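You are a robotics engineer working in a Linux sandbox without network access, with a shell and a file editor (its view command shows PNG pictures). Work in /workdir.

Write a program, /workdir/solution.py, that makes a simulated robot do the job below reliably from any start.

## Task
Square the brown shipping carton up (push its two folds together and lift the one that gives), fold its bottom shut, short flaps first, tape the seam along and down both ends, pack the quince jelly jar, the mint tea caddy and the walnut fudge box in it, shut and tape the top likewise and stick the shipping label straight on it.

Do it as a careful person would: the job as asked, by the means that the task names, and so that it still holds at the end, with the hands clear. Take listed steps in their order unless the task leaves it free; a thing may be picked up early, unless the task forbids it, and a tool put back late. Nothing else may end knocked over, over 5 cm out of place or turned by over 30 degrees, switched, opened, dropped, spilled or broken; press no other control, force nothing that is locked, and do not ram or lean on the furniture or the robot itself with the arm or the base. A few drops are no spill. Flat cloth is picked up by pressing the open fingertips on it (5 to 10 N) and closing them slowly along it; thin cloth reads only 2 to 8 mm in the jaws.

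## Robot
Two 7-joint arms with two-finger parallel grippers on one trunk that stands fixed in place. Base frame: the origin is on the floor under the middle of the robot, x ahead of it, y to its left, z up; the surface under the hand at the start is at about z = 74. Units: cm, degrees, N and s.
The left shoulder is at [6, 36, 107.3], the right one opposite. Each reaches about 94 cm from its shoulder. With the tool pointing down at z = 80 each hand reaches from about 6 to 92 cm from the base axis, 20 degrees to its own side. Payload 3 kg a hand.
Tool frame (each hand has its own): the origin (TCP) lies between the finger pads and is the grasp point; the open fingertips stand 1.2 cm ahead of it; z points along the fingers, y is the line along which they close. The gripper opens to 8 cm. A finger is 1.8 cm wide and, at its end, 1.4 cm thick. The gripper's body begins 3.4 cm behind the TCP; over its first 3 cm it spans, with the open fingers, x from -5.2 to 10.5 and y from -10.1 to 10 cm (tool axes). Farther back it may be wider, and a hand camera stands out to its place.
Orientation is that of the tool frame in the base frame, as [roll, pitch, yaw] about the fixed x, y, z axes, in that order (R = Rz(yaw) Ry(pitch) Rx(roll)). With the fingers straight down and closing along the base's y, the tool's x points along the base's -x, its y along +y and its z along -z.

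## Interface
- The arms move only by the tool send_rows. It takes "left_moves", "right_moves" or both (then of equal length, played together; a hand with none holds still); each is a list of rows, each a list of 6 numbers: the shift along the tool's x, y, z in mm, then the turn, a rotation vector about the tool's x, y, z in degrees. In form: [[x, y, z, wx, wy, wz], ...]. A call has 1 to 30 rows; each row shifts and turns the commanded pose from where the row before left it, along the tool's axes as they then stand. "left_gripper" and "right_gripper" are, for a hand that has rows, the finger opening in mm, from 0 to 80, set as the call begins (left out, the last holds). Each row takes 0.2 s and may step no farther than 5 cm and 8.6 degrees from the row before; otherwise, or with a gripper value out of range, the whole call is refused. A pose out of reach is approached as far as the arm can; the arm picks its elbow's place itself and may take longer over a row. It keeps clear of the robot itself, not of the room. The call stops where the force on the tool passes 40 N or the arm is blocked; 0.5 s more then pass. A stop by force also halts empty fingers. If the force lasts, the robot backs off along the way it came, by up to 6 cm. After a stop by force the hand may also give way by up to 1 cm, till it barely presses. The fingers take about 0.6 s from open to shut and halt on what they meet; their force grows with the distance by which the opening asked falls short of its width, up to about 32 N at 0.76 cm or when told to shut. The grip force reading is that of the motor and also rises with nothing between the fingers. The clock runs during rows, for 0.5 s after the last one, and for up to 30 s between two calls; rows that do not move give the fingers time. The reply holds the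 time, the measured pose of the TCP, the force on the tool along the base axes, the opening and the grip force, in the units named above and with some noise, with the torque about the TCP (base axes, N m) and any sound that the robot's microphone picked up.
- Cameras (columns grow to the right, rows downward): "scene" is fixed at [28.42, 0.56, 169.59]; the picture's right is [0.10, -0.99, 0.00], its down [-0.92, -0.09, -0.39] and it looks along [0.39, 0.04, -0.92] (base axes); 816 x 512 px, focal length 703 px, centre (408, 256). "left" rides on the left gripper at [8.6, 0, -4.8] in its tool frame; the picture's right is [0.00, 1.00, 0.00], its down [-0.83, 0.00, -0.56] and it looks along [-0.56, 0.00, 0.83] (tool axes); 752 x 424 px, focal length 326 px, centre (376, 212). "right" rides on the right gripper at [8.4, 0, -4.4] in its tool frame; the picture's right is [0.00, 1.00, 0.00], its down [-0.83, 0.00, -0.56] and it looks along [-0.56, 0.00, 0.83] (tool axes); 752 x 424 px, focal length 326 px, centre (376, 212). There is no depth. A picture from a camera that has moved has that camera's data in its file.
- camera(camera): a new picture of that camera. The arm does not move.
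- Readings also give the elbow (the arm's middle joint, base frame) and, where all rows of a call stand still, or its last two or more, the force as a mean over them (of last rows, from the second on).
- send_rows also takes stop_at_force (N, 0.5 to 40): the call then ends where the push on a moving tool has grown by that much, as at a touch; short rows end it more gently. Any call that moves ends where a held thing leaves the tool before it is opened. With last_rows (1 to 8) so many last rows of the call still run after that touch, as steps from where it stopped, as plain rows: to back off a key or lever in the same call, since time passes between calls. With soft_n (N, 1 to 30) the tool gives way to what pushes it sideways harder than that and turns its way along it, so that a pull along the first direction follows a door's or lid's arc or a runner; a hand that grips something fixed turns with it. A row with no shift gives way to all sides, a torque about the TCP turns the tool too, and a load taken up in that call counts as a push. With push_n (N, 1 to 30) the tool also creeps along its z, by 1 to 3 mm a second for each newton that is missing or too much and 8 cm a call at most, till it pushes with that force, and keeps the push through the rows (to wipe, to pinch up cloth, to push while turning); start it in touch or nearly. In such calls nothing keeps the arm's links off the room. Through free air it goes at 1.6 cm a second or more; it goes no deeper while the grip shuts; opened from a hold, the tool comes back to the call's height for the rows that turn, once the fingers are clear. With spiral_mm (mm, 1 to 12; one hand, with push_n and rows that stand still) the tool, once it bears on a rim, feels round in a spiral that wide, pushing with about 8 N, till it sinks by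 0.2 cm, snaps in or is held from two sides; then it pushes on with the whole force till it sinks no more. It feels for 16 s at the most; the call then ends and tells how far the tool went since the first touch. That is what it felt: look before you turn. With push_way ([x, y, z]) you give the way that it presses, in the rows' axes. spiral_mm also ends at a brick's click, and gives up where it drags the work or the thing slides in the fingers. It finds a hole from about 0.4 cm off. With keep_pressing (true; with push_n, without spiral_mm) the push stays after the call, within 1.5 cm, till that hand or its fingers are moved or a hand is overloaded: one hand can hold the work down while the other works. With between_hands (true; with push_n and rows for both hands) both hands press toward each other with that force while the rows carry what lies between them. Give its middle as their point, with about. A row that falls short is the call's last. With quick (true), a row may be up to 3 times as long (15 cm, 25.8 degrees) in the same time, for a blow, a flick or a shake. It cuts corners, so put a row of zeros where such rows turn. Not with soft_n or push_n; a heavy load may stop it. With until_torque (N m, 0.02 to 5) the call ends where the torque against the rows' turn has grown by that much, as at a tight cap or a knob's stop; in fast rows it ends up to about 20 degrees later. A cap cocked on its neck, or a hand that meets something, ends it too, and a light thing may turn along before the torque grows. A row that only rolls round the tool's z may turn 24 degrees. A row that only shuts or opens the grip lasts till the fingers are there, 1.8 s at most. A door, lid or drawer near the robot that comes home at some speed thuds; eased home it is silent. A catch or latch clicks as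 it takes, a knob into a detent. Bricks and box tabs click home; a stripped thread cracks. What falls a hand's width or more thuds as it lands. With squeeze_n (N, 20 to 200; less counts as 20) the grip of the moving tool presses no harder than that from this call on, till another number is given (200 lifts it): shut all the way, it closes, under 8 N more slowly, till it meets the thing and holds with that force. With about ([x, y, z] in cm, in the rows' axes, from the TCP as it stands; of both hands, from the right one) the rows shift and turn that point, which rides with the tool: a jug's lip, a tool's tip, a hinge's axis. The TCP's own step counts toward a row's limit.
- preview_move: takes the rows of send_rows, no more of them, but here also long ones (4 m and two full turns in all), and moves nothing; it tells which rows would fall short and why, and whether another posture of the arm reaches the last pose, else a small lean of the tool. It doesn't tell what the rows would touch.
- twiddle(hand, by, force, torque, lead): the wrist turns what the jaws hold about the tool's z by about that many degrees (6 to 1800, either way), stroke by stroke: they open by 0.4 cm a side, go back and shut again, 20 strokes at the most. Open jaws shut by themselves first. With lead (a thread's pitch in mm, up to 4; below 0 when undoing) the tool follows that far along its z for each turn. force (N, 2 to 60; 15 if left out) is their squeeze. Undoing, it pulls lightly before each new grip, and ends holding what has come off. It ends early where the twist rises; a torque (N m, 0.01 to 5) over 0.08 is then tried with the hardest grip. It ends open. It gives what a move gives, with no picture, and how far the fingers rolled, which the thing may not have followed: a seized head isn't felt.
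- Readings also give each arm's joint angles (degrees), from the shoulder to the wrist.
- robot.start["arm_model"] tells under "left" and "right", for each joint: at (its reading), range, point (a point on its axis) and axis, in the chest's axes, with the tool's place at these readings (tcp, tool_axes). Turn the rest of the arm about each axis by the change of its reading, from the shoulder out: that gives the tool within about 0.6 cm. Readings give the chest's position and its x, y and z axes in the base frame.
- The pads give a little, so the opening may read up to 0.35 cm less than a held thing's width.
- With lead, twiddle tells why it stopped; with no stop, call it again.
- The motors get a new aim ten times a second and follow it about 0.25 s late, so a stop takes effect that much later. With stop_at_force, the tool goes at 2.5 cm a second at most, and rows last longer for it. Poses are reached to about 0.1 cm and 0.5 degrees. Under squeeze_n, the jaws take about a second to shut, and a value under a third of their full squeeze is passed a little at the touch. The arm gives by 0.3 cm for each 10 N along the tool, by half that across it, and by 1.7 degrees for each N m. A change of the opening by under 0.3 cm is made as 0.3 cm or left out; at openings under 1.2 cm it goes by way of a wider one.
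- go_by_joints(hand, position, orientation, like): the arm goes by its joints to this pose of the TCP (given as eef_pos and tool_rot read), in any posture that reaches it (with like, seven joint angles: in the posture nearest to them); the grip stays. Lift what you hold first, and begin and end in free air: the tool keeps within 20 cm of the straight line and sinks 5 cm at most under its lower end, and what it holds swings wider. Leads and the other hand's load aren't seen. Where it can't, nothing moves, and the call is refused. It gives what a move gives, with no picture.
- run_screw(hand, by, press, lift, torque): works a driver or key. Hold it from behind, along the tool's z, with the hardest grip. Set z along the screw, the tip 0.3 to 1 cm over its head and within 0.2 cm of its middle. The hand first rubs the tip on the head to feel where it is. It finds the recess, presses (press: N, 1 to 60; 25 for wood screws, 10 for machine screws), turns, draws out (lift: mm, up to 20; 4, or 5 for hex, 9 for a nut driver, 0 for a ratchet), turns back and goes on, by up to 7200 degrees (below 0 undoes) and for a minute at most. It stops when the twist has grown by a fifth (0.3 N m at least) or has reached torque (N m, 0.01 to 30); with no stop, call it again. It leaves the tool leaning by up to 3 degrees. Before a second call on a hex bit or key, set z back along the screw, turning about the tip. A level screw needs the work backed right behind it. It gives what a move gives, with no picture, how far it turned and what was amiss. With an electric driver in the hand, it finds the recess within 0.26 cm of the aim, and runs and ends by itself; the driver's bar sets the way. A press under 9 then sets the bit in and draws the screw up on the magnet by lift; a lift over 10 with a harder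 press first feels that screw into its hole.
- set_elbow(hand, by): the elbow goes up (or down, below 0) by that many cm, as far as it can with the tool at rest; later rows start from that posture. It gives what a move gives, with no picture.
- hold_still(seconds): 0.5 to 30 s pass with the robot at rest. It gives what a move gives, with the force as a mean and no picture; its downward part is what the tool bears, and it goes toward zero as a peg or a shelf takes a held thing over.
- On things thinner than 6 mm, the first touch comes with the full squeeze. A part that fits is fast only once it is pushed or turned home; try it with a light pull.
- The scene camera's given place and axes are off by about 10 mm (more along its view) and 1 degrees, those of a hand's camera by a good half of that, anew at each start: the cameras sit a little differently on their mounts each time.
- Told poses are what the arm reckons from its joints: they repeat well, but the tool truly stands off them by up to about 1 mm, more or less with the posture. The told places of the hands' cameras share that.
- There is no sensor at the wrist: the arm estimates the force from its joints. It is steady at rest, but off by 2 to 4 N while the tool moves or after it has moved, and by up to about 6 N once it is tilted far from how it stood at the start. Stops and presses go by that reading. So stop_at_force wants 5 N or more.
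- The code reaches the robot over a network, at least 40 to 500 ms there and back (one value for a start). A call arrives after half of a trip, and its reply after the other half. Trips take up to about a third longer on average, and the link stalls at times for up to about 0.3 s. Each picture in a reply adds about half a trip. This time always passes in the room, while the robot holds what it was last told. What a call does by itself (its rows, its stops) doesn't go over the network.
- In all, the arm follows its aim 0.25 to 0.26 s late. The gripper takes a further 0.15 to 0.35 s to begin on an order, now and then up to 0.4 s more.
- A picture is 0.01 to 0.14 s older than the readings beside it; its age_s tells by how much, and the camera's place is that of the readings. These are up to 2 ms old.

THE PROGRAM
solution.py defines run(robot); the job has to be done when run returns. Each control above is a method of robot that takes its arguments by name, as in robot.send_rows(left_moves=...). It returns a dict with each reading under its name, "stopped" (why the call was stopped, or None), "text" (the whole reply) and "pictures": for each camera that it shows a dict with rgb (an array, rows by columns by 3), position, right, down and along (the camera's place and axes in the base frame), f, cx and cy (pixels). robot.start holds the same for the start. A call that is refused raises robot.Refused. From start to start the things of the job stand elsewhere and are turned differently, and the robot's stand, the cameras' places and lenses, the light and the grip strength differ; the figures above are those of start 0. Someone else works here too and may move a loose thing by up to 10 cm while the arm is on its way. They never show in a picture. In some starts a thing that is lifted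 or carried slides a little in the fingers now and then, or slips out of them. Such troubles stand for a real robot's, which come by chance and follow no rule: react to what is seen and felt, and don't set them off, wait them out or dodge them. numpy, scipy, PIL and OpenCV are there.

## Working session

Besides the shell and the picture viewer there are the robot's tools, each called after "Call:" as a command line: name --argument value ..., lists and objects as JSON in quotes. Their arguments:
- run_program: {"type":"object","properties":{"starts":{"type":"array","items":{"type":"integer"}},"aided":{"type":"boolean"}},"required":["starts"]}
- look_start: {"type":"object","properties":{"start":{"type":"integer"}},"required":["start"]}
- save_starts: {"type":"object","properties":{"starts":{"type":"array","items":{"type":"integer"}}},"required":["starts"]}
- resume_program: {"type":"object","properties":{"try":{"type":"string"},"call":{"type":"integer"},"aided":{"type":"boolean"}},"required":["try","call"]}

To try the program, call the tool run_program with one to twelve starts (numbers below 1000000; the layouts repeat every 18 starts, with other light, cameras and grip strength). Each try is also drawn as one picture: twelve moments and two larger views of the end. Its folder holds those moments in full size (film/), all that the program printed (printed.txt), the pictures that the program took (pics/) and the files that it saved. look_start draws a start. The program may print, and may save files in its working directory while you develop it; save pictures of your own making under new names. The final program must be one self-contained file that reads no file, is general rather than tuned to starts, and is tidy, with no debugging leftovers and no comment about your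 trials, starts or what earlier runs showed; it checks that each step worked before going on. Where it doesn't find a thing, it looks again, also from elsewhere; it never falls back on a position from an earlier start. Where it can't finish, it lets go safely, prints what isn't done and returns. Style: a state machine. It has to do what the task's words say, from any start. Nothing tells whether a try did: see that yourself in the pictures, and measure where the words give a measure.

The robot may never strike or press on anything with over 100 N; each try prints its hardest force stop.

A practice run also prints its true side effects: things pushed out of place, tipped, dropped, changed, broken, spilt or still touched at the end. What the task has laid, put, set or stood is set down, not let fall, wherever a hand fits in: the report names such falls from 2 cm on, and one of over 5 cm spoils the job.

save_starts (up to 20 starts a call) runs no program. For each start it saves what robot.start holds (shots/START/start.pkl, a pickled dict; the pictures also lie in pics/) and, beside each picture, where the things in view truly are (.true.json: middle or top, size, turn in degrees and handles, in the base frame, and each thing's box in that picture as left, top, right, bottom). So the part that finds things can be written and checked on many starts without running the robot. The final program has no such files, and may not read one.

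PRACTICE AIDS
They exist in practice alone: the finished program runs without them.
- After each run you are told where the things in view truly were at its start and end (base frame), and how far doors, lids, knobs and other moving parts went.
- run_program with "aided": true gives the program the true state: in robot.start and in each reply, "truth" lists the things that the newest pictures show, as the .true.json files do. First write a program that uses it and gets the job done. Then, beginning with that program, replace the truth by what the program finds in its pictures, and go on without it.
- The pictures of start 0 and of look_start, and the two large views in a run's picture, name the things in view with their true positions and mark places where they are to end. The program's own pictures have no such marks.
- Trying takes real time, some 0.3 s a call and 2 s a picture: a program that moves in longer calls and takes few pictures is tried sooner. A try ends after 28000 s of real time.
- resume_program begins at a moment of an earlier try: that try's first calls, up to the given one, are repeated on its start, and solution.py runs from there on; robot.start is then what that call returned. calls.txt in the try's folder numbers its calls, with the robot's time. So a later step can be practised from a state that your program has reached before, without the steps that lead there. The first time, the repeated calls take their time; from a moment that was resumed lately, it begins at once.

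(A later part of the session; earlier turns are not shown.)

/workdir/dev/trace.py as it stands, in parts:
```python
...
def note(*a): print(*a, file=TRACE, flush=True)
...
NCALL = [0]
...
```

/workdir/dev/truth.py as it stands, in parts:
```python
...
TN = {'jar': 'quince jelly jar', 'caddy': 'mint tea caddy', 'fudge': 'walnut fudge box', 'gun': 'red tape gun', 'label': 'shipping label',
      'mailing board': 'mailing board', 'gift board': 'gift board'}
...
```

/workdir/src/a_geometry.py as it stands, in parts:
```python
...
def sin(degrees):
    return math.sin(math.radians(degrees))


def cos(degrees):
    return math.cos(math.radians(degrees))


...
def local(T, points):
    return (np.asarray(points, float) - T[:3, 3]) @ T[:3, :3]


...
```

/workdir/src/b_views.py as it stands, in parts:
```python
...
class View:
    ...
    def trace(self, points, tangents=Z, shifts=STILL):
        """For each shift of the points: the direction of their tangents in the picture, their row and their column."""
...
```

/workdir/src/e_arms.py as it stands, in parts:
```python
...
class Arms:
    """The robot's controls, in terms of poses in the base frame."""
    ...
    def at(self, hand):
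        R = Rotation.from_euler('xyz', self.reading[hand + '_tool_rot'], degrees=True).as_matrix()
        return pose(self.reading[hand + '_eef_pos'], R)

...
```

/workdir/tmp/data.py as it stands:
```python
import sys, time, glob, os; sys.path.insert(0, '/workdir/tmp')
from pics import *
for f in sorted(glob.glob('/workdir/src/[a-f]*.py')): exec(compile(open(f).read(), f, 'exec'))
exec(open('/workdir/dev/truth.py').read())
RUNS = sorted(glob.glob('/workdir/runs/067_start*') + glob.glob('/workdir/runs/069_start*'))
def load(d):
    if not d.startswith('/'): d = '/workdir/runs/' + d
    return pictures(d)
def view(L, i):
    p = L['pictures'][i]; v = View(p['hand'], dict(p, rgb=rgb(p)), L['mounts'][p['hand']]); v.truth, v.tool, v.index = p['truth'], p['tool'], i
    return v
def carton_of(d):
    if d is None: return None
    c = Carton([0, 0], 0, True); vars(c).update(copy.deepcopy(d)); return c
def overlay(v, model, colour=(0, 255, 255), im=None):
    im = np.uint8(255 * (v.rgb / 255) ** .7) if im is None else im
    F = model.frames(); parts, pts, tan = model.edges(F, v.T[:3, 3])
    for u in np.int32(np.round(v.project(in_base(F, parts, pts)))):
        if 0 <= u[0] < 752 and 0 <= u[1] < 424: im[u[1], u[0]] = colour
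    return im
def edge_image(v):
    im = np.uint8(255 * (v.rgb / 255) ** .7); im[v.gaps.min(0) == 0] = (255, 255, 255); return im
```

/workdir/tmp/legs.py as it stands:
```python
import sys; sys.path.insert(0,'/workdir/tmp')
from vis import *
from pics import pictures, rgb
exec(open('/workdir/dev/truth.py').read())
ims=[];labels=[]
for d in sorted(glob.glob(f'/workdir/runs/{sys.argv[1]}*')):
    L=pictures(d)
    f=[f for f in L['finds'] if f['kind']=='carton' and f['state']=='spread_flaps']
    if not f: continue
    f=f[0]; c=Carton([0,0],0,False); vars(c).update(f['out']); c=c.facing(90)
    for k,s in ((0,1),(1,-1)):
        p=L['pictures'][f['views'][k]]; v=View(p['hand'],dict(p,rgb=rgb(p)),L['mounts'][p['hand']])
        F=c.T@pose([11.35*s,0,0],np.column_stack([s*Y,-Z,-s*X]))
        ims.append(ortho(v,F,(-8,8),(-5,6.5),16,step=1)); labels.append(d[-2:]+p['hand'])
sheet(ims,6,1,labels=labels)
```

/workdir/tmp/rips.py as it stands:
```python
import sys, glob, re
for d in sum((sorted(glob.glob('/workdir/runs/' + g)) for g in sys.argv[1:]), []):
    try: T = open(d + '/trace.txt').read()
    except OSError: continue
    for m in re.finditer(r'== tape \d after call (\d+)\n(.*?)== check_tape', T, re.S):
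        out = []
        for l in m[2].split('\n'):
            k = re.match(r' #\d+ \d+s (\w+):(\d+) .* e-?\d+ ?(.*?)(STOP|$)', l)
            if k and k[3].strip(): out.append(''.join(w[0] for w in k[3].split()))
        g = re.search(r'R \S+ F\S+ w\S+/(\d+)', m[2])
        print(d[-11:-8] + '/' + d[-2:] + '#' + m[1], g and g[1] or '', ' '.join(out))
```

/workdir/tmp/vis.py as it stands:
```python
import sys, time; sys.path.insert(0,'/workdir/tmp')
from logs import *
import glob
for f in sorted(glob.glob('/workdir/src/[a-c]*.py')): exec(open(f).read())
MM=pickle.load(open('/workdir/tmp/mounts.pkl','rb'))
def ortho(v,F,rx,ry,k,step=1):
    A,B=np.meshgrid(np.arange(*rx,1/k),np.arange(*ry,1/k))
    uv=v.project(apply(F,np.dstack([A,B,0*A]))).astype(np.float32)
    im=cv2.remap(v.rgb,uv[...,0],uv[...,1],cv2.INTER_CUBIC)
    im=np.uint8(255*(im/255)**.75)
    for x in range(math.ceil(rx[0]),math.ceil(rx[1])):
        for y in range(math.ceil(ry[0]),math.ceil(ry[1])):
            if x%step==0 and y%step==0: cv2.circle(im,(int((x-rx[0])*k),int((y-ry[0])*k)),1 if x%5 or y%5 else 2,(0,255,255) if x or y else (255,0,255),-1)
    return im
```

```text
truly, at the start (base frame, cm): brown shipping carton middle [64.2, 6.5, 74.2], turned -90.0 degrees; quince jelly jar middle [70.9, 27.8, 78.7], turned 96.0 degrees; brown shipping carton inside top [59.7, 6.5, 81.8], turned -90.0 degrees; mint tea caddy middle [61.4, 26.8, 78.9], turned 96.0 degrees; walnut fudge box middle [52.0, 25.8, 77.2], turned 96.0 degrees; shipping label middle [72.3, -28.4, 82.7], turned -90.0 degrees; brown shipping carton back wall middle [64.2, -8.5, 75.1], turned to 178.0 degrees (shut 90.0, open 0.0); brown shipping carton back bottom flap middle [55.3, -8.5, 75.1], turned to 0.0 degrees (shut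 90.0, open 0.0); brown shipping carton back top flap middle [73.1, -8.5, 75.1], turned to 0.0 degrees (shut 90.0, open 0.0); label feeder middle [74.9, -28.4, 78.9], turned -90.0 degrees; gift board middle [61.4, 26.8, 74.6], turned 96.0 degrees; brown shipping carton front bottom flap middle [55.3, 6.5, 74.2], turned to 0.0 degrees (shut 90.0, open 0.0); mailing board middle [65.3, -35.5, 74.6], turned -90.0 degrees; brown shipping carton left wall middle [64.2, 10.0, 74.8], turned to 2.0 degrees (shut 90.0, open 0.0); brown shipping carton front top flap middle [73.1, 6.5, 74.2], turned to 0.0 degrees (shut 90.0, open 0.0); brown shipping carton left bottom flap middle [55.7, 10.0, 74.8], turned to 0.0 degrees (shut 90.0, open 0.0)
truly, at the end (base frame, cm): brown shipping carton middle [59.9, -8.5, 79.2], turned -179.0 degrees; shipping label middle [59.8, -4.5, 84.5], turned -89.0 degrees; red tape gun middle [63.3, -40.9, 78.1], turned 0.0 degrees; gift board middle [61.4, 26.8, 74.6], turned 96.0 degrees; mailing board middle [65.4, -35.5, 74.6], turned -90.0 degrees; label feeder middle [75.1, -28.4, 78.9], turned -90.0 degrees; brown shipping carton front top flap middle [59.9, -4.7, 84.3], turned to 90.3 degrees (shut 90.0, open 0.0); brown shipping carton back top flap middle [59.4, 3.1, 84.3], turned to 90.3 degrees (shut 90.0, open 0.0); brown shipping carton back wall middle [59.4, 6.9, 79.2], turned to 91.4 degrees (shut 90.0, open 0.0); brown shipping carton right top flap middle [52.3, -0.8, 83.9], turned to 90.0 degrees (shut 90.0, open 0.0)
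truly, parts that move: brown shipping carton back wall turns from 90 (shut) to 0 (open) degrees: 178 at the start, 45 to 178 on the way, 91.4 at the end; brown shipping carton back bottom flap turns from 90 (shut) to 0 (open) degrees: 0 at the start, -1.4 to 90.4 on the way, 90 at the end; brown shipping carton back top flap turns from 90 (shut) to 0 (open) degrees: 0 at the start, -121.6 to 90.3 on the way, 90.3 at the end; brown shipping carton front bottom flap turns from 90 (shut) to 0 (open) degrees: 0 at the start, -2 to 90.3 on the way, 90 at the end; brown shipping carton left wall turns from 90 (shut) to 0 (open) degrees: 2 at the start, 2 to 135 on the way, 88.6 at the end; brown shipping carton front top flap turns from 90 (shut) to 0 (open) degrees: 0 at the start, -121.6 to 90.3 on the way, 90.3 at the end; brown shipping carton left bottom flap turns from 90 (shut) to 0 (open) degrees: 0 at the start, -0.8 to 149.4 on the way, 89.7 at the end; brown shipping carton right bottom flap turns from 90 (shut) to 0 (open) degrees: -0 at the start, -0 to 155.5 on the way, 89.7 at the end
label 0.1,-3.8 0.4
The carton is packed, taped and labelled.

start 63: the program ran to its end; ended at 1018 s after 383 calls; force stops 0; side effects: none; picture: runs/078_start63/film.png
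truly, at the start (base frame, cm): brown shipping carton middle [64.2, 11.5, 74.2], turned -90.0 degrees; quince jelly jar middle [54.0, 34.7, 78.7], turned -98.0 degrees; brown shipping carton inside top [59.7, 11.5, 81.8], turned -90.0 degrees; mint tea caddy middle [63.5, 33.4, 78.9], turned -98.0 degrees; walnut fudge box middle [72.9, 32.2, 77.2], turned -98.0 degrees; shipping label middle [72.7, -24.4, 82.7], turned -89.0 degrees; brown shipping carton back bottom flap middle [55.3, -3.5, 75.1], turned to 0.0 degrees (shut 90.0, open 0.0); brown shipping carton back wall middle [64.2, -3.5, 75.1], turned to 178.0 degrees (shut 90.0, open 0.0); brown shipping carton front bottom flap middle [55.3, 11.5, 74.2], turned to 0.0 degrees (shut 90.0, open 0.0); brown shipping carton back top flap middle [73.1, -3.5, 75.1], turned to 0.0 degrees (shut 90.0, open 0.0); brown shipping carton left bottom flap middle [55.7, 15.0, 74.8], turned to 0.0 degrees (shut 90.0, open 0.0); brown shipping carton left wall middle [64.2, 15.0, 74.8], turned to 2.0 degrees (shut 90.0, open 0.0); gift board middle [63.5, 33.4, 74.6], turned -98.0 degrees; label feeder middle [75.3, -24.3, 78.9], turned -89.0 degrees; brown shipping carton front top flap middle [73.1, 11.5, 74.2], turned to 0.0 degrees (shut 90.0, open 0.0); mailing board middle [65.9, -31.7, 74.6], turned -89.0 degrees
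truly, at the end (base frame, cm): brown shipping carton middle [59.3, -3.6, 79.2], turned 179.0 degrees; shipping label middle [59.3, 0.2, 84.5], turned -90.0 degrees; red tape gun middle [64.1, -37.1, 78.1], turned 1.0 degrees; brown shipping carton back top flap middle [59.1, 8.0, 84.3], turned to 90.3 degrees (shut 90.0, open 0.0); gift board middle [63.5, 33.4, 74.6], turned -98.0 degrees; mailing board middle [66.0, -31.6, 74.6], turned -89.0 degrees; brown shipping carton back wall middle [59.1, 11.8, 79.2], turned to 91.3 degrees (shut 90.0, open 0.0); brown shipping carton right top flap middle [51.9, 4.3, 83.9], turned to 90.0 degrees (shut 90.0, open 0.0); label feeder middle [75.5, -24.3, 78.9], turned -89.0 degrees; brown shipping carton left top flap middle [66.6, 4.0, 83.9], turned to 90.8 degrees (shut 90.0, open 0.0)
truly, parts that move: brown shipping carton back bottom flap turns from 90 (shut) to 0 (open) degrees: 0 at the start, -1.4 to 90.4 on the way, 90 at the end; brown shipping carton back wall turns from 90 (shut) to 0 (open) degrees: 178 at the start, 45 to 178 on the way, 91.3 at the end; brown shipping carton front bottom flap turns from 90 (shut) to 0 (open) degrees: 0 at the start, -2 to 90.3 on the way, 90 at the end; brown shipping carton back top flap turns from 90 (shut) to 0 (open) degrees: 0 at the start, -120.6 to 90.3 on the way, 90.3 at the end; brown shipping carton left bottom flap turns from 90 (shut) to 0 (open) degrees: 0 at the start, -0.9 to 150.2 on the way, 89.7 at the end; brown shipping carton left wall turns from 90 (shut) to 0 (open) degrees: 2 at the start, 2 to 135 on the way, 88.7 at the end; brown shipping carton front top flap turns from 90 (shut) to 0 (open) degrees: 0 at the start, -119.3 to 90.3 on the way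, 90.3 at the end; brown shipping carton right bottom flap turns from 90 (shut) to 0 (open) degrees: -0 at the start, -0 to 155.3 on the way, 89.7 at the end
label 0.1,-3.8 -0.1
The carton is packed, taped and labelled.

start 64: the program ran to its end; ended at 1033 s after 395 calls; force stops 0; side effects: none; picture: runs/078_start64/film.png
truly, at the start (base frame, cm): brown shipping carton middle [64.2, 6.5, 74.2], turned -90.0 degrees; quince jelly jar middle [54.0, 27.1, 78.7], turned -93.0 degrees; brown shipping carton inside top [59.7, 6.5, 81.8], turned -90.0 degrees; mint tea caddy middle [63.4, 26.6, 78.9], turned -93.0 degrees; walnut fudge box middle [72.9, 26.0, 77.2], turned -93.0 degrees; shipping label middle [70.5, -28.2, 82.7], turned -91.0 degrees; brown shipping carton back bottom flap middle [55.3, -8.5, 75.1], turned to 0.0 degrees (shut 90.0, open 0.0); gift board middle [63.4, 26.6, 74.6], turned -93.0 degrees; brown shipping carton back wall middle [64.2, -8.5, 75.1], turned to 178.0 degrees (shut 90.0, open 0.0); brown shipping carton left bottom flap middle [55.7, 10.0, 74.8], turned to 0.0 degrees (shut 90.0, open 0.0); label feeder middle [73.1, -28.2, 78.9], turned -91.0 degrees; brown shipping carton front bottom flap middle [55.3, 6.5, 74.2], turned to 0.0 degrees (shut 90.0, open 0.0); brown shipping carton left wall middle [64.2, 10.0, 74.8], turned to 2.0 degrees (shut 90.0, open 0.0); brown shipping carton back top flap middle [73.1, -8.5, 75.1], turned to 0.0 degrees (shut 90.0, open 0.0); mailing board middle [63.4, -35.2, 74.6], turned -91.0 degrees; red tape gun middle [61.8, -40.4, 78.1], turned -1.0 degrees
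truly, at the end (base frame, cm): brown shipping carton middle [59.9, -8.4, 79.2], turned 180.0 degrees; shipping label middle [59.9, -4.4, 84.5], turned -90.0 degrees; red tape gun middle [61.4, -40.5, 78.1], turned -1.0 degrees; mailing board middle [63.5, -35.2, 74.6], turned -91.0 degrees; label feeder middle [73.3, -28.2, 78.9], turned -91.0 degrees; gift board middle [63.5, 26.6, 74.6], turned -93.0 degrees; brown shipping carton front top flap middle [59.9, -4.6, 84.3], turned to 90.3 degrees (shut 90.0, open 0.0); brown shipping carton back top flap middle [59.6, 3.2, 84.3], turned to 90.3 degrees (shut 90.0, open 0.0); brown shipping carton back wall middle [59.6, 7.0, 79.2], turned to 91.5 degrees (shut 90.0, open 0.0); brown shipping carton right top flap middle [52.4, -0.6, 83.9], turned to 90.0 degrees (shut 90.0, open 0.0)
truly, parts that move: brown shipping carton back bottom flap turns from 90 (shut) to 0 (open) degrees: 0 at the start, -1.4 to 90.4 on the way, 90 at the end; brown shipping carton back wall turns from 90 (shut) to 0 (open) degrees: 178 at the start, 45 to 178 on the way, 91.5 at the end; brown shipping carton left bottom flap turns from 90 (shut) to 0 (open) degrees: 0 at the start, -2.6 to 151.7 on the way, 89.7 at the end; brown shipping carton front bottom flap turns from 90 (shut) to 0 (open) degrees: 0 at the start, -2.1 to 90.4 on the way, 90 at the end; brown shipping carton left wall turns from 90 (shut) to 0 (open) degrees: 2 at the start, 2 to 135 on the way, 88.5 at the end; brown shipping carton back top flap turns from 90 (shut) to 0 (open) degrees: 0 at the start, -120.8 to 90.3 on the way, 90.3 at the end; brown shipping carton right bottom flap turns from 90 (shut) to 0 (open) degrees: -0 at the start, -0 to 152.4 on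 the way, 89.8 at the end; brown shipping carton right wall turns from 90 (shut) to 0 (open) degrees: 2 at the start, 2 to 135 on the way, 88.5 at the end
label 0.2,-3.8 -0.0
The carton is packed, taped and labelled.
```

```bash
cd /workdir && export OMP_NUM_THREADS=1 && python3 tmp/rips.py '078*'; grep -H '> sag' runs/078*/trace.txt | sed 's/runs.078_start//; s/.trace.txt: *> sag//; s/ False//' | awk '{printf "%s:%.5s ", $1, $2}'; echo; python3 tmp/legs.py 078; python3 tmp/fk.py '078*' | tail -14 | cut -c1-200
```

```text
078/53#101 32 r r r r rrr rrr r rr s
078/53#303 31 r r r r rrr rrr r rr s
078/54#108 22 r r r r rrr rrr r rr s
078/54#360 21 r sr r r r rrr rrr r rsr s
078/55#101 33 r r r r rrr rrr rr s
078/55#303 33 r r r r rrr rrr r rr s
078/56#101 28 r r r r rrr rrr r rr s
078/56#302 28 rsr sr r r r rrr rrr r rr s
078/57#104 34 r r r r rrr rrr r rr s
078/57#312 34 r r r r rrr rrr r rr s
078/58#101 22 r r r r rrr rrr r rr s
078/58#314 21 r r r r rrr rrr r rr s
078/59#101 43 r r r r rrr rrr r rr s
078/59#320 43 r r r r rrr rrr r rr s
078/60#109 20 r r r r rrr rrr r r s
078/60#325 20 r sr r r r rrrr rrs r rsr s
078/60#394 20 r r r r rrr rrr r r rsr s
078/61#105 29 r r r r rrr rrr r rr s
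078/61#311 29 r r r r rrr rrr r rr s
078/62#105 30 r r r r rrr rrr r rr s
078/62#313 30 r r r r rrr rrr r rr s
078/63#103 37 r r r r rrr rrr r rr s
078/63#310 37 r r r r rrr rrr r rr s
078/64#114 30 r r r r rrr rrr r rr s
078/64#322 30 r r r r rrr rrr r rr s
53:-0.13 53:-0.14 54:None 54:-1.82 54:-55.7 54:None 54:-1.46 55:-1.49 55:-0.63 56:-0.03 56:-0.05 57:0.155 57:-0.04 58:0.159 58:0.649 59:-0.21 59:0.198 60:None 60:-1.85 60:None 60:-0.89 60:None 60:-1.42 61:0.254 61:0.165 62:0.180 62:-0.12 63:0.001 63:-0.60 64:-0.81 64:-0.95 
tape_near_end arms.move(left=seam_hold_pose(C, 4.7, 4.6, 6), step=.3) | 3.3 fore hand 53 125 | med 6.0
raise_flaps arms.move(**both(lambda side: [raising_pose(C, side, a) for a in np.li | 3.8 fore wrist 53 239 | med 8.1
swing self.arms.move(**{hand: shifted(self.carton.T @ grip, 7 * Z)}, grip=55 | 4.1 hand hand 61 76 | med 17.4
trap_near_flap arms.move(right=[fold(-1, a) for a in sweep(-10, 55)], step=.4) | 5.0 hand hand 57 290 | med 6.0
put_gift arms.move(left=above, step=2, spin=5) | 5.1 wrist hand 61 236 | med 15.8
square arms.move(left=[rising_fold_pose(F, high, a) for a in sweep(87, 135)], | 5.1 wrist hand 61 41 | med 11.3
square arms.wait(11) | 5.1 wrist hand 61 42 | med 10.8
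stick_label arms.move(right=label_pose(F, -2.4, 12, 62), step=1.5) | 5.3 hand fore 53 357 | med 8.0
stick_label arms.move(right=[label_pose(F, x, z, 48) for x, z in ((-8, 2), (-10, 5 | 5.4 hand fore 53 360 | med 8.9
put_gift arms.move(left=way[-2::-1] + [above], step=1) | 5.9 wrist hand 61 240 | med 16.3
look self.arms.move(**poses, spin=7, rest=1, grip=80) | 5.9 wrist hand 61 241 | med 19.0
tape arms.move(left=seam_hold_pose(C, -8, 16, 35), grip=80) | 6.4 hand gun 56 104 | med 11.8
swing self.arms.move(**{hand: self.carton.T @ grip}, step=1.5) | 6.5 wrist hand 61 77 | med 18.1
pinch if not .1 < self.arms.grip(hand, 0, squeeze_n=200) < 1: | 6.5 wrist hand 61 78 | med 22.6
```

View /workdir/tmp/m.png

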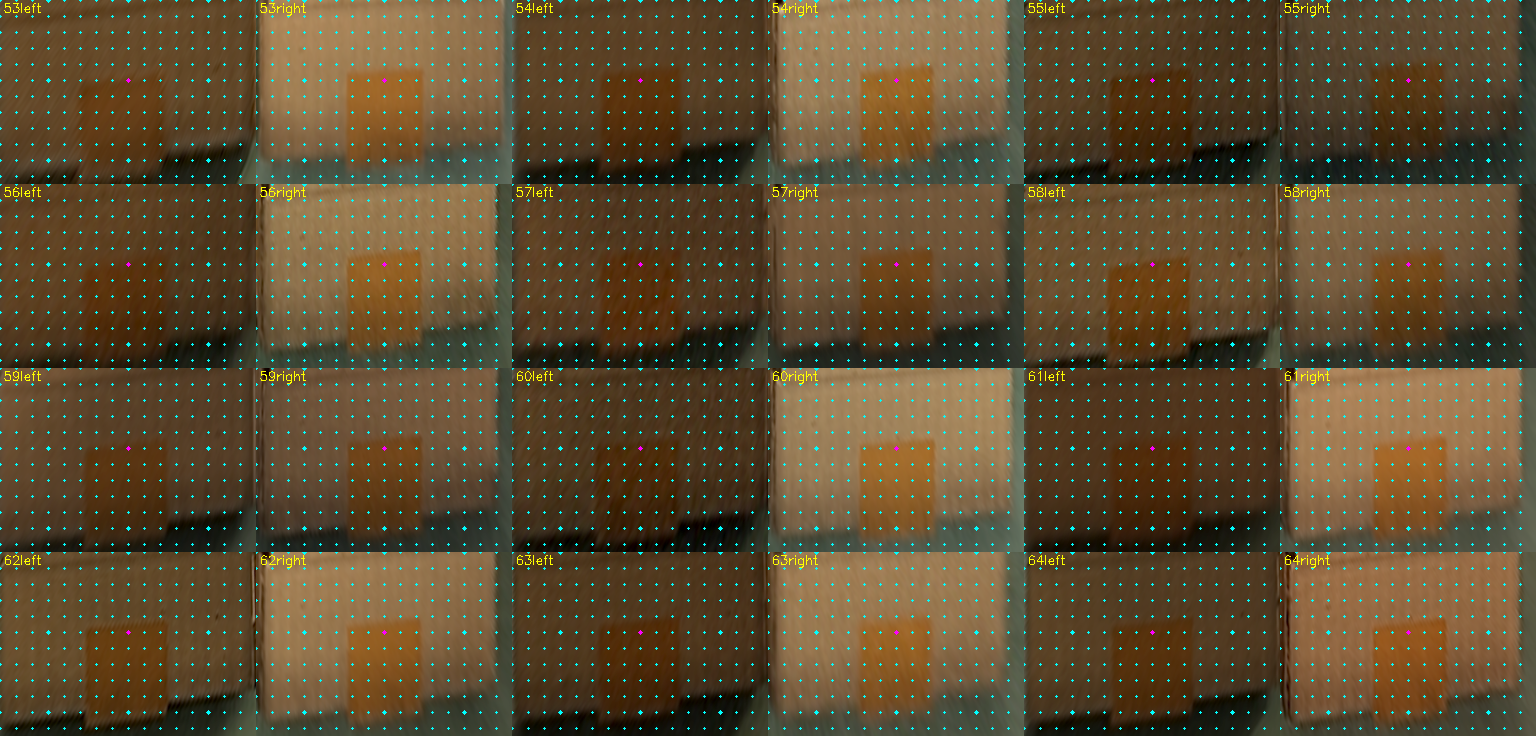

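```bash
cd /workdir && S='s/ q[-0-9,]* e-*[0-9]*//g'; echo 61; grep -E '^ #(37[2-9]|38[0-2]) |^!!' runs/078_start61/trace.txt | cut -c1-260; echo 55; grep -B4 -A14 'REFUSED' runs/078_start55/trace.txt | cut -c1-170; echo 60; grep -E '^ #(33[2-9]|34[0-9]|35[0-9]) ' runs/078_start60/trace.txt | sed "$S" | cut -c1-100;
```

```text
61
 #374 1092s smooth_label:1468  L 52.1,34.1,113.1 F-1,-2,-0 w8.00/0 q3,-17,-1,128,-0,69,3 e36 
 #375 1095s smooth_label:1470  R 64.4,-14.3,91.7 F2,-2,0 w2.96/0 q20,24,1,110,-0,46,21 e-29 
 #376 1096s smooth_label:1471  R 64.4,-14.3,86.7 F1,-0,1 w2.96/0 q19,28,1,111,-1,40,21 e-28 
 #377 1099s smooth_label:1472  R 64.4,-14.3,85.8 F-0,-2,2 w2.96/0 q20,29,1,111,-1,40,21 e-28 STOP stopped in row 7 (right hand): the force on the tool changed by as much as was asked; the commanded pose now lies on the row's line, as far along as t
 #378 1104s smooth_label:1475  R 61.1,-14.2,85.8 F-1,-2,4 w2.96/0 q20,25,1,118,-1,37,22 e-29 STOP stopped in row 21 (right hand): the force on the tool passed its limit at 40 N (the readings are from after the stop); the commanded pose is now the m
!! SETBACK smooth_label stopped in row 21 (right hand): the force on the tool passed its limit at 40 N (the readings are from after the stop); the commanded pose is now the measured one
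 #379 1106s recover:1491  L 52.0,34.0,113.0 F-2,0,0 w8.00/0 q3,-17,-1,128,-1,69,3 e36 R 61.1,-14.2,85.8 F-0,-2,4 w2.96/0 q20,25,1,118,-1,37,22 e-29 
 #380 1108s recover:1498  L 52.0,34.0,113.0 F-2,0,0 w8.00/0 q3,-17,-1,128,-1,69,3 e36 
 #381 1109s recover:1501  L 52.0,34.0,114.6 F-2,-0,-2 w8.00/0 q3,-18,-1,126,-0,71,3 e36 
 #382 1111s recover:1498  R 61.1,-14.2,85.8 F-1,-2,2 w3.54/0 q20,25,1,118,-1,37,22 e-29 
55
== take_label 0 after call 346
 #347 896s take_label:1435  L 52.0,34.0,113.0 F1,-1,1 w8.00/0 q4,-17,-2,129,-0,69,3 e36 
 #348 898s look:949  R 73.5,-33.2,96.7 F2,-1,-3 w8.00/0 q9,28,-8,95,5,57,5 e-34 
   > label 79.2,-33.7,74.0 y-5.2 sh0.97 col0.96
   REFUSED go_by_joints a motion was refused (it found no way there; nothing moved)
!! SETBACK take_label a motion was refused (it found no way there; nothing moved)
== recover 0 after call 350
 #351 900s recover:1491  L 52.0,34.0,113.0 F1,-1,0 w8.00/0 q4,-17,-2,129,-0,69,3 e36 R 73.5,-33.2,96.7 F2,-1,-2 w8.00/0 q9,28,-8,95,5,57,5 e-34 
 #352 902s recover:1498  L 52.0,34.0,113.0 F1,-1,0 w8.00/0 q4,-17,-2,129,-0,69,3 e36 
 #353 903s recover:1501  L 52.0,34.0,114.5 F1,-1,0 w8.00/0 q4,-18,-2,127,-0,71,3 e36 
 #354 905s recover:1498  R 73.5,-33.2,96.7 F2,-2,-2 w8.00/0 q9,28,-8,95,5,57,5 e-34 
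 #355 907s recover:1501  R 73.5,-33.2,110.0 F3,-1,-2 w8.00/0 q9,22,-8,84,3,74,6 e-34 
 #356 909s recover:1502  L 52.1,34.0,113.0 F0,0,1 w8.00/0 q4,-17,-1,129,-1,68,3 e36 R 52.0,-34.0,113.0 F2,0,-1 w8.00/0 q10,-18,-7,129,-2,68,4 e-37 
== take_label 1 after call 356
 #357 910s take_label:1435  L 52.0,34.0,113.0 F1,0,1 w8.00/0 q4,-17,-2,128,-0,69,3 e36 
 #358 912s look:949  R 73.5,-33.2,96.6 F0,-3,-3 w8.00/0 q8,28,-7,95,4,57,5 e-34 
   > label 79.2,-33.7,74.0 y-5.2 sh0.98 col0.97
 #360 916s take_label:1438 JUMP R 69.6,-32.9,97.5 F1,-4,-1 w8.00/0 q-15,17,14,117,-134,8,44 e-38 
 #361 918s take_label:1439  R 70.1,-32.9,88.4 F1,-2,-2 w2.65/0 q-19,28,20,115,-148,17,54 e-40 
60
 #332 900s tape_far_end:1318  R 84.4,-7.4,104.3 F0,-2,-5 w2.21/20 
 #333 902s tape_far_end:1319  R 84.5,-7.4,95.9 F1,-3,-6 w2.21/20 
 #334 906s tape_far_end:1321  R 81.7,-7.2,96.0 F6,-3,-5 w2.26/20 rip 
 #335 908s tape_far_end:1321  R 81.7,-7.2,97.9 F4,-4,-6 w2.29/20 
 #336 909s tape_far_end:1324  R 83.0,-7.3,97.9 F-1,-1,-5 w2.21/20 
 #337 911s tape_far_end:1325  R 81.2,-7.1,98.0 F6,-3,-6 w2.34/20 snap rip 
 #338 913s tape_far_end:1324  R 83.0,-7.2,98.0 F-1,-3,-6 w2.21/20 
 #339 914s tape_far_end:1325  R 81.1,-7.0,97.9 F5,-4,-6 w2.34/20 rip 
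 #340 916s tape_far_end:1321  R 81.6,-7.1,99.9 F2,-4,-6 w2.31/20 
 #341 918s tape_far_end:1324  R 83.0,-7.2,100.0 F-0,-3,-6 w2.21/20 
 #342 919s tape_far_end:1325  R 81.2,-7.2,99.9 F6,-2,-5 w2.34/20 rip 
 #343 925s tape_far_end:1326  R 79.1,-6.9,103.4 F2,-3,-1 w2.21/20 rip 
 #344 926s tape_far_end:1329  R 79.1,-6.9,103.3 F1,-3,-3 w2.21/20 STOP stopped in row 4 (right hand)
 #345 928s tape:1301  L 56.2,-4.7,86.0 F-2,2,8 w3.98/0 
 #346 934s tape:1302  R 68.8,-5.8,102.9 F3,-3,7 w2.29/19 rip rip rip rip 
 #347 936s tape:1303  L 54.2,-4.4,89.4 F0,1,-1 w3.98/0 
 #348 940s tape:1304  L 52.0,34.1,112.9 F-1,0,-0 w7.98/0 
 #349 946s tape:1305  R 58.4,-4.9,100.8 F5,-4,13 w2.39/20 rip rip snap 
 #350 948s tape_near_end:1337  R 58.1,-4.8,101.2 F-1,-2,-6 w2.31/20 
 #351 955s tape_near_end:1338  R 41.9,-3.1,100.1 F2,-2,-5 w2.29/20 
 #352 957s tape_near_end:1338  R 38.5,-2.6,97.2 F1,-3,-5 w2.29/20 
 #353 961s tape_near_end:1339  L 69.4,-5.9,93.5 F-0,0,-1 w5.98/0 
 #354 964s tape_near_end:1340  L 69.5,-5.9,86.4 F-1,1,0 w5.98/0 
 #355 965s tape_near_end:1341  L 69.5,-5.9,85.8 F-7,5,11 w5.98/0 
 #356 967s tape_near_end:1342  R 35.9,-2.4,94.8 F2,-2,-5 w2.29/20 
 #357 970s tape_near_end:1344  R 34.7,-2.3,90.6 F1,-3,-6 w2.29/20 
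 #358 973s tape_near_end:1346  R 36.3,-2.4,90.5 F-6,-2,-5 w2.29/20 rip 
 #359 976s tape_near_end:1347  R 36.9,-2.4,87.7 F-5,-2,-4 w2.39/20 rip snap rip 
```

```bash
cd /workdir && S='s/ q[-0-9,]* e-*[0-9]*//g'; for s in 54 60 58; do echo $s; grep -E ' (return_gun|take_gun|align_gun):' runs/078_start$s/trace.txt | sed "$S" | grep ' R ' | grep -v 'w[4578]\.' | cut -c1-70 | awk '{printf "%s %s %s %s %s | ", $1, substr($3,1,3), $5, $6, $7} /return_gun:.* w4/ {print ""}'; echo; done; echo 56;  grep -E '^ #(309|31[0-9]) ' runs/078_start56/trace.txt | sed "$S" | cut -c1-100
```

```text
54
#99 tak 60.2,-36.8,78.2 F0,2,2 w2.20/22 | #100 tak 60.3,-36.8,92.2 F-0,2,-4 w2.20/22 | #101 ali 62.0,-20.1,117.0 F1,-1,-3 w2.20/23 | #151 ret 61.8,-20.1,117.4 F2,-0,-3 w2.20/22 | #152 ret 59.4,-37.0,92.6 F-0,-0,-2 w2.20/22 | #153 ret 59.6,-37.0,82.7 F0,0,-1 w2.20/22 | #154 ret 59.6,-37.0,79.4 F-1,1,2 w2.18/22 | #324 tak 61.0,-37.0,78.2 F-2,0,3 w2.20/22 | #325 tak 60.9,-37.0,92.2 F-0,1,-4 w2.20/22 | #326 ali 62.1,-20.0,116.9 F0,-1,-2 w2.20/22 | #333 ret 62.0,-19.9,117.1 F1,-1,-3 w2.20/22 | #334 ret 59.3,-36.9,92.2 F-1,-0,-3 w2.20/22 | #335 ret 59.2,-36.8,82.3 F-1,-2,-1 w2.20/22 | #336 ret 59.2,-36.9,78.5 F-0,-0,-0 w2.20/22 | #351 tak 59.3,-37.0,78.2 F-0,-2,1 w2.20/22 | #352 tak 59.2,-36.9,92.2 F0,-0,-5 w2.20/22 | #353 ali 62.0,-19.9,116.8 F1,0,-3 w2.20/22 | #399 ret 61.7,-20.2,117.3 F2,-1,-2 w2.20/22 | #400 ret 59.3,-37.0,92.5 F-1,0,-4 w2.20/22 | #401 ret 59.5,-37.0,82.6 F-2,1,-0 w2.20/22 | #402 ret 59.6,-37.0,78.5 F-2,-0,-0 w2.20/22 | 
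60
#100 tak 65.9,-48.9,78.2 F0,-0,-0 w2.21/20 | #101 tak 65.9,-48.9,92.2 F1,-1,-4 w2.21/20 | #102 ali 62.0,-20.0,117.1 F1,-2,-6 w2.21/20 | #147 ret 61.9,-20.1,117.4 F0,-3,-7 w2.21/20 | #148 ret 65.2,-49.0,92.8 F-0,1,-4 w2.21/20 | #149 ret 65.3,-49.1,82.8 F0,-0,-2 w2.21/20 | #150 ret 65.4,-49.1,78.7 F-1,-0,-2 w2.21/20 | #316 tak 66.1,-49.1,78.2 F-0,1,-1 w2.21/20 | #317 tak 66.1,-49.1,92.2 F-0,0,-5 w2.21/20 | #318 ali 61.9,-20.0,116.9 F-1,-3,-6 w2.21/20 | #364 ret 61.6,-20.2,117.5 F1,-2,-7 w2.21/20 | #365 ret 64.9,-49.1,92.8 F0,0,-5 w2.21/20 | #366 ret 65.1,-49.1,82.9 F1,-1,-1 w2.21/20 | #367 ret 65.2,-49.1,78.5 F0,0,-2 w2.21/20 | #385 tak 66.0,-49.0,78.3 F1,-1,1 w2.21/20 | #386 tak 66.0,-49.1,92.2 F2,-0,-6 w2.21/20 | #387 ali 61.8,-20.1,117.1 F2,-2,-7 w2.21/20 | #431 ret 61.7,-20.3,117.5 F1,-2,-6 w2.21/20 | #432 ret 65.0,-49.2,92.8 F1,-0,-5 w2.21/20 | #433 ret 65.1,-49.2,82.8 F1,-1,-3 w2.21/20 | #434 ret 65.2,-49.2,78.6 F0,0,-1 w2.21/20 | 
58
#98 tak 62.9,-37.6,78.2 F2,-1,-0 w2.20/21 | #99 tak 62.8,-37.7,92.1 F-1,0,-5 w2.20/21 | #100 ali 61.9,-20.1,117.0 F2,-3,-5 w2.20/21 | #138 ret 61.8,-20.1,117.4 F1,-2,-5 w2.20/20 | #139 ret 62.1,-37.8,92.7 F1,-1,-3 w2.20/21 | #140 ret 62.3,-37.8,82.7 F0,-1,-1 w2.20/21 | #141 ret 62.4,-37.8,78.4 F0,-1,-3 w2.20/21 | #311 tak 63.0,-37.6,78.2 F-2,-1,-0 w2.20/21 | #312 tak 62.9,-37.7,92.2 F-0,-1,-4 w2.20/21 | #313 ali 61.9,-20.0,117.0 F-1,-4,-5 w2.20/22 | #349 ret 61.8,-20.3,117.5 F1,-2,-3 w2.20/21 | #350 ret 61.9,-37.9,92.5 F-2,-0,-4 w2.20/22 | #351 ret 62.1,-37.9,82.7 F-2,-1,-3 w2.20/21 | #352 ret 62.1,-37.9,78.4 F-1,-2,-2 w2.20/21 | 
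56
 #309 940s tape_far_end:1318  R 84.2,-7.7,104.3 F0,-1,-6 w2.20/28 
 #310 942s tape_far_end:1319  R 84.2,-7.8,96.0 F1,1,-4 w2.20/28 
 #311 946s tape_far_end:1321  R 81.5,-7.5,96.2 F7,0,-6 w2.23/28 rip snap rip 
 #312 949s tape_far_end:1321  R 81.4,-7.5,98.0 F5,0,-7 w2.26/28 snap rip 
 #313 950s tape_far_end:1324  R 82.8,-7.6,98.0 F0,1,-4 w2.20/28 
 #314 952s tape_far_end:1325  R 81.0,-7.5,98.1 F6,1,-5 w2.33/28 
 #315 954s tape_far_end:1324  R 82.8,-7.6,98.0 F-1,1,-5 w2.20/28 
 #316 955s tape_far_end:1325  R 81.0,-7.4,98.0 F5,2,-6 w2.33/28 
 #317 958s tape_far_end:1321  R 81.3,-7.5,99.9 F3,2,-6 w2.29/28 
 #318 960s tape_far_end:1324  R 82.8,-7.7,100.0 F1,2,-4 w2.20/28 
 #319 962s tape_far_end:1325  R 80.9,-7.4,100.1 F6,1,-5 w2.33/28 rip 
```

```bash
cd /workdir && export OMP_NUM_THREADS=1 && grep '^==' runs/078_start60/trace.txt | grep -E 'gun|tape' | tr '\n' ';'; cat > dev/u2.py <<'E'

_call2 = Arms.call
def call2(self, control, **a):
    s = _call2(self, control, **a)
    if JOB[0].held == 'gun' and ('right_moves' in a):
        for cam in ('scene', 'right'):
            g = {t['name']: t for t in self.robot.camera(camera=cam)['truth']}.get(TN['gun']); NCALL[0] += 1
            if g: break
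        tool = self.at('right')
        if g:
            c, h = local(tool, g['centre']), local(tool, g['handles'][0]); d = h - c
            sag = math.degrees(math.atan2(-d[2], d[0])); pry = math.degrees(math.atan2(d[1], d[0])) + 10.3
            note('      G x%.1f z%.1f sag%.0f pry%.0f' % (h[0] - 6.3 * cos(sag), h[2] + 6.3 * sin(sag), sag, pry))
    return s
Arms.call = call2
E
c=$(grep '^== take_gun' runs/078_start60/trace.txt | sed -n 2p | awk '{print $NF}'); echo $c; python3 build.py shadow dev/u2.py --until check_tape --resume 078_start60 $c
```

```text
== take_gun 0 after call 94;== align_gun 0 after call 101;== tape 0 after call 109;== return_gun 0 after call 146;== check_tape 0 after call 153;== take_gun 0 after call 308;== align_gun 0 after call 317;== tape 0 after call 325;== return_gun 0 after call 363;== check_tape 0 after call 371;== take_gun 1 after call 377;== align_gun 1 after call 386;== tape 1 after call 394;== return_gun 1 after call 430;== check_tape 1 after call 437;308
shadow 1722 lines
```

Call:
resume_program --try "078_start60" --call 308 --aided true

```text
start 60: the program ran to its end; ended at 1013 s after 91 calls; force stops 0; side effects: none; picture: runs/079_start60/film.png
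truly, at the start (base frame, cm): brown shipping carton middle [69.2, 1.5, 74.2], turned -90.0 degrees; quince jelly jar middle [60.0, 26.1, 78.7], turned -101.0 degrees; brown shipping carton inside top [64.7, 1.5, 81.8], turned -90.0 degrees; mint tea caddy middle [69.3, 24.3, 78.9], turned -101.0 degrees; walnut fudge box middle [78.6, 22.5, 77.2], turned -101.0 degrees; shipping label middle [77.7, -34.9, 82.7], turned -90.0 degrees; gift board middle [69.3, 24.3, 74.6], turned -101.0 degrees; brown shipping carton back bottom flap middle [60.3, -13.5, 75.1], turned to 0.0 degrees (shut 90.0, open 0.0); brown shipping carton left bottom flap middle [60.7, 5.0, 74.8], turned to 0.0 degrees (shut 90.0, open 0.0); brown shipping carton back wall middle [69.2, -13.5, 75.1], turned to 178.0 degrees (shut 90.0, open 0.0); brown shipping carton left wall middle [69.2, 5.0, 74.8], turned to 2.0 degrees (shut 90.0, open 0.0); brown shipping carton front bottom flap middle [60.3, 1.5, 74.2], turned to 0.0 degrees (shut 90.0, open 0.0); brown shipping carton back top flap middle [78.1, -13.5, 75.1], turned to 0.0 degrees (shut 90.0, open 0.0); brown shipping carton left top flap middle [77.7, 5.0, 74.8], turned to 0.0 degrees (shut 90.0, open 0.0); label feeder middle [80.3, -34.9, 78.9], turned -90.0 degrees; brown shipping carton front top flap middle [78.1, 1.5, 74.2], turned to 0.0 degrees (shut 90.0, open 0.0)
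truly, at the end (base frame, cm): brown shipping carton middle [63.5, -13.1, 79.2], turned 173.0 degrees; quince jelly jar middle [63.7, -9.4, 77.9], turned 84.0 degrees; shipping label middle [77.7, -34.9, 82.7], turned -90.0 degrees; brown shipping carton front top flap middle [63.9, -9.3, 84.3], turned to 90.3 degrees (shut 90.0, open 0.0); brown shipping carton right top flap middle [56.8, -4.6, 83.9], turned to 90.0 degrees (shut 90.0, open 0.0); red tape gun middle [68.6, -47.4, 78.1], turned 0.0 degrees; gift board middle [69.3, 24.3, 74.6], turned -101.0 degrees; mailing board middle [70.6, -42.1, 74.6], turned -90.0 degrees; label feeder middle [80.3, -34.9, 78.9], turned -90.0 degrees; brown shipping carton left top flap middle [71.5, -6.4, 83.9], turned to 90.0 degrees (shut 90.0, open 0.0); brown shipping carton back top flap middle [64.4, -1.6, 84.3], turned to 90.3 degrees (shut 90.0, open 0.0); brown shipping carton right wall middle [53.0, -4.2, 79.2], turned to 88.5 degrees (shut 90.0, open 0.0)
truly, parts that move: brown shipping carton back bottom flap turns from 90 (shut) to 0 (open) degrees: 0 at the start, -1.4 to 90.3 on the way, 90 at the end; brown shipping carton left bottom flap turns from 90 (shut) to 0 (open) degrees: 0 at the start, -1.5 to 152.1 on the way, 89.7 at the end; brown shipping carton back wall turns from 90 (shut) to 0 (open) degrees: 178 at the start, 45 to 178 on the way, 91.5 at the end; brown shipping carton left wall turns from 90 (shut) to 0 (open) degrees: 2 at the start, 2 to 135 on the way, 88.5 at the end; brown shipping carton front bottom flap turns from 90 (shut) to 0 (open) degrees: 0 at the start, -2 to 90.4 on the way, 90 at the end; brown shipping carton back top flap turns from 90 (shut) to 0 (open) degrees: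 0 at the start, -120.3 to 90.3 on the way, 90.3 at the end; brown shipping carton left top flap turns from 90 (shut) to 0 (open) degrees: 0 at the start, -0.6 to 147.1 on the way, 90 at the end; brown shipping carton front top flap turns from 90 (shut) to 0 (open) degrees: 0 at the start, -119.5 to 90.3 on the way, 90.3 at the end
sag None #322
Not done: taping the top, sticking the label on. Last trouble: None.
```

```bash
cd /workdir && cat > tmp/g.sh <<'E'
sed 's/ q[-0-9,]* e-*[0-9]*//g; s/STOP.*/STOP/' runs/$1/trace.txt | grep -E ' R |  G |sag' | grep -v ' L ' | awk '/  G /{print " =>", $2,$3,$4,$5; next} {sub(/ [0-9]+s /," "); printf "%s", $0} /w[4-8]\./{print ""}' | cut -c1-150
E
sh tmp/g.sh 079_start60
```

```text
 #311 look:949  R 64.8,-49.0,94.2 F0,0,-1 w8.01/0 
 #313 look:949  R 66.1,-48.9,94.2 F0,0,-0 w8.01/0 
 #315 take_gun:1256  R 66.2,-49.0,85.2 F0,-0,0 w4.99/0 
 #316 take_gun:1257  R 66.3,-49.0,78.2 F0,0,0 w4.99/0 
 #317 take_gun:1259  R 66.3,-49.0,78.2 F0,-0,1 w2.21/20  #318 take_gun:1264  R 66.2,-49.1,92.2 F0,-0,-4 w2.21/20  => x0.0 z0.2 sag19 pry-1
 #320 align_gun:1270  R 62.0,-20.0,116.9 F1,-2,-6 w2.21/20  => x0.0 z0.2 sag19 pry-1
   > sag None -16.7,-3.3,6.2   > sag -0.18105660695211506 -17.1,-3.3,0.4   > roller -17.1,-3.3,0.4 sag -0.2 #336 tape_far_end:1318  R 84.7,-7.8,104.7 
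 #338 tape_far_end:1319  R 84.7,-7.8,96.3 F2,-2,-5 w2.21/21  => x-0.2 z0.2 sag-1 pry-0
 #340 tape_far_end:1321  R 82.0,-7.5,96.2 F6,-3,-6 w2.24/20 rip  => x-0.2 z0.2 sag-0 pry-2
 #342 tape_far_end:1321  R 81.9,-7.5,98.2 F4,-2,-7 w2.26/20 rip  => x-0.2 z0.2 sag-0 pry-2
 #344 tape_far_end:1321  R 81.8,-7.5,100.2 F5,-2,-8 w2.26/20  => x-0.2 z0.2 sag-0 pry-2
 #346 tape_far_end:1324  R 83.3,-7.6,100.1 F-0,-3,-6 w2.21/20  => x-0.3 z0.2 sag-0 pry-0
 #348 tape_far_end:1325  R 81.4,-7.4,100.2 F6,-3,-6 w2.29/20 rip  => x-0.3 z0.2 sag-0 pry-3
 #350 tape_far_end:1326  R 79.3,-7.2,103.5 F2,-3,-6 w2.21/20  => x-0.4 z0.2 sag0 pry-0
 #352 tape_far_end:1329  R 79.3,-7.2,102.7 F0,-3,-3 w2.21/20 rip STOP => x-0.3 z0.2 sag-0 pry-0
 #355 tape:1302  R 69.0,-6.0,102.7 F4,-3,3 w2.21/20 rip rip rip  => x-0.4 z0.2 sag0 pry0
 #359 tape:1305  R 58.3,-4.9,102.5 F-0,-2,1 w2.21/20 rip rip rip  => x-0.4 z0.1 sag-0 pry0
 #361 tape_near_end:1337  R 58.4,-5.0,103.6 F0,-2,-6 w2.21/20  => x-0.4 z0.2 sag-0 pry-0
 #363 tape_near_end:1338  R 42.3,-3.3,100.4 F2,-1,-5 w2.21/20  => x-0.3 z0.2 sag0 pry-0
 #365 tape_near_end:1338  R 38.9,-3.0,97.5 F1,-3,-6 w2.21/20  => x-0.3 z0.2 sag0 pry-0
 #370 tape_near_end:1342  R 36.4,-2.7,94.9 F2,-2,-6 w2.21/20  => x-0.3 z0.2 sag-0 pry-0
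 #372 tape_near_end:1344  R 35.4,-2.6,90.7 F0,-2,-5 w2.21/20  => x-0.3 z0.2 sag0 pry-0
 #374 tape_near_end:1346  R 35.8,-2.6,90.7 F-7,-1,-5 w2.21/21 rip  => x-0.3 z0.2 sag1 pry1
 #376 tape_near_end:1347  R 36.4,-2.6,87.9 F-5,-1,-4 w2.31/20 rip rip snap rip  => x-0.3 z0.2 sag0 pry4
 #378 tape_near_end:1348  R 34.6,-2.5,87.8 F1,-2,-6 w2.31/20  => x-0.3 z0.2 sag1 pry4
 #382 tape_near_end:1353  R 49.3,-4.2,110.6 F0,-2,-7 w2.29/20 snap  => x-0.3 z0.2 sag1 pry3
   > roller -17.4,-3.3,0.6 sag -0.2 #385 return_gun:1359  R 61.7,-20.2,117.4 F0,-2,-7 w2.21/20  => x-0.3 z0.2 sag1 pry0
 #387 return_gun:1362  R 64.9,-49.1,92.8 F-1,0,-4 w2.21/20  => x-0.3 z0.3 sag1 pry-0
 #389 return_gun:1363  R 65.0,-49.2,82.8 F-1,1,-0 w2.21/20  => x-0.3 z0.4 sag16 pry-1
 #391 return_gun:1364  R 65.2,-49.2,78.5 F0,0,-1 w2.21/20 STOP => x-0.4 z0.4 sag1 pry-0
 #393 return_gun:1365  R 65.1,-49.1,78.5 F1,-1,0 w4.50/0 
 => x-0.5 z0.4 sag1 pry-0
 #395 return_gun:1367  R 65.2,-49.1,92.5 F1,-0,-1 w4.50/0 
 #396 return_gun:1368  R 52.1,-33.9,113.0 F1,-2,-1 w8.01/0 
 #397 return_gun:1368 JUMP R 52.0,-34.0,113.0 F0,0,0 w8.01/0 
```

```bash
cd /workdir && export OMP_NUM_THREADS=1 && grep '^==' runs/073_start38/trace.txt | head -8 | tr '\n' ';'; sed -n '130,140p' runs/073_start38/calls.txt; grep -E '^ #(22[2-9]) |^!!| > (fudge|caddy|jar)' runs/078_start59/trace.txt | sed 's/ q[-0-9,]* e-*[0-9]*//g' | cut -c1-110 | tail -18; grep -E '^ #13[4-6] ' runs/073_start38/trace.txt | cut -c1-120
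```

```text
== take_gun 0 after call 93;== align_gun 0 after call 100;== tape 0 after call 103;== return_gun 0 after call 135;== recover 0 after call 136;== take_gun 1 after call 142;== recover 1 after call 151;== take_gun 2 after call 157;130 336.7 s send_rows
131 339.6 s send_rows
132 341.0 s send_rows
133 342.6 s send_rows
134 345.6 s send_rows
135 348.5 s send_rows
136 348.6 s camera
137 350.6 s send_rows
138 352.2 s hold_still
139 353.9 s send_rows
140 354.9 s send_rows
   > caddy 71.2,23.9,74.0 y0.0 sh0.84 col0.84
   > fudge 80.6,25.1,74.0 y7.7 sh0.79 col0.72
   > jar 61.8,22.7,74.0 y0.0 sh0.92 col0.93
   > jar 64.2,-1.6,73.3 y-5.9 sh0.92 col0.96
   > caddy 71.2,23.9,74.0 y0.0 sh0.92 col0.99
   > caddy 69.7,-5.1,73.3 y-6.0 sh0.94 col0.81
 #222 618s look:949  L 80.4,26.5,88.9 F-0,-2,1 w7.99/0 
   > fudge 80.6,25.1,74.0 y7.2 sh1.00 col0.91
 #224 620s pick_gift:1395  L 80.4,26.6,83.5 F0,-1,2 w6.40/0 
 #225 623s pick_gift:1396  L 80.5,26.6,79.1 F0,-2,2 w6.10/0 
 #226 626s pick_gift:1398  L 80.5,26.6,79.1 F0,-2,2 w4.25/18 
 #227 628s pick_gift:1401  L 80.4,26.7,86.1 F-1,-0,1 w3.29/0 STOP stopped in row 4 (left hand): the held thing
!! SETBACK pick_gift stopped in row 4 (left hand): the held thing left the tool; the commanded pose is now the
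 #228 629s recover:1491  L 80.4,26.7,86.2 F-1,-0,1 w0.00/0 R 52.0,-34.1,113.1 F1,1,-1 w7.99/0 
 #229 632s recover:1498  L 80.4,26.7,86.2 F-1,-0,1 w3.00/0 
   > fudge 80.3,26.1,74.0 y7.5 sh1.00 col0.89
   > fudge 80.3,26.2,74.0 y7.5 sh1.00 col0.94
   > fudge 62.7,-8.8,73.3 y-6.3 sh1.00 col0.27
 #134 348s tape:1338  R 49.1,-5.2,118.0 F-0,-0,-3 w2.23 q10,-14,7,141,106,73,30 e-35 snap 
 #136 351s return_gun:1344  R 61.9,-20.3,117.3 F-3,1,-1 w0.00 q-1,8,-5,117,87,95,54 e-37 thud STOP stopped in row 5 (rig
```

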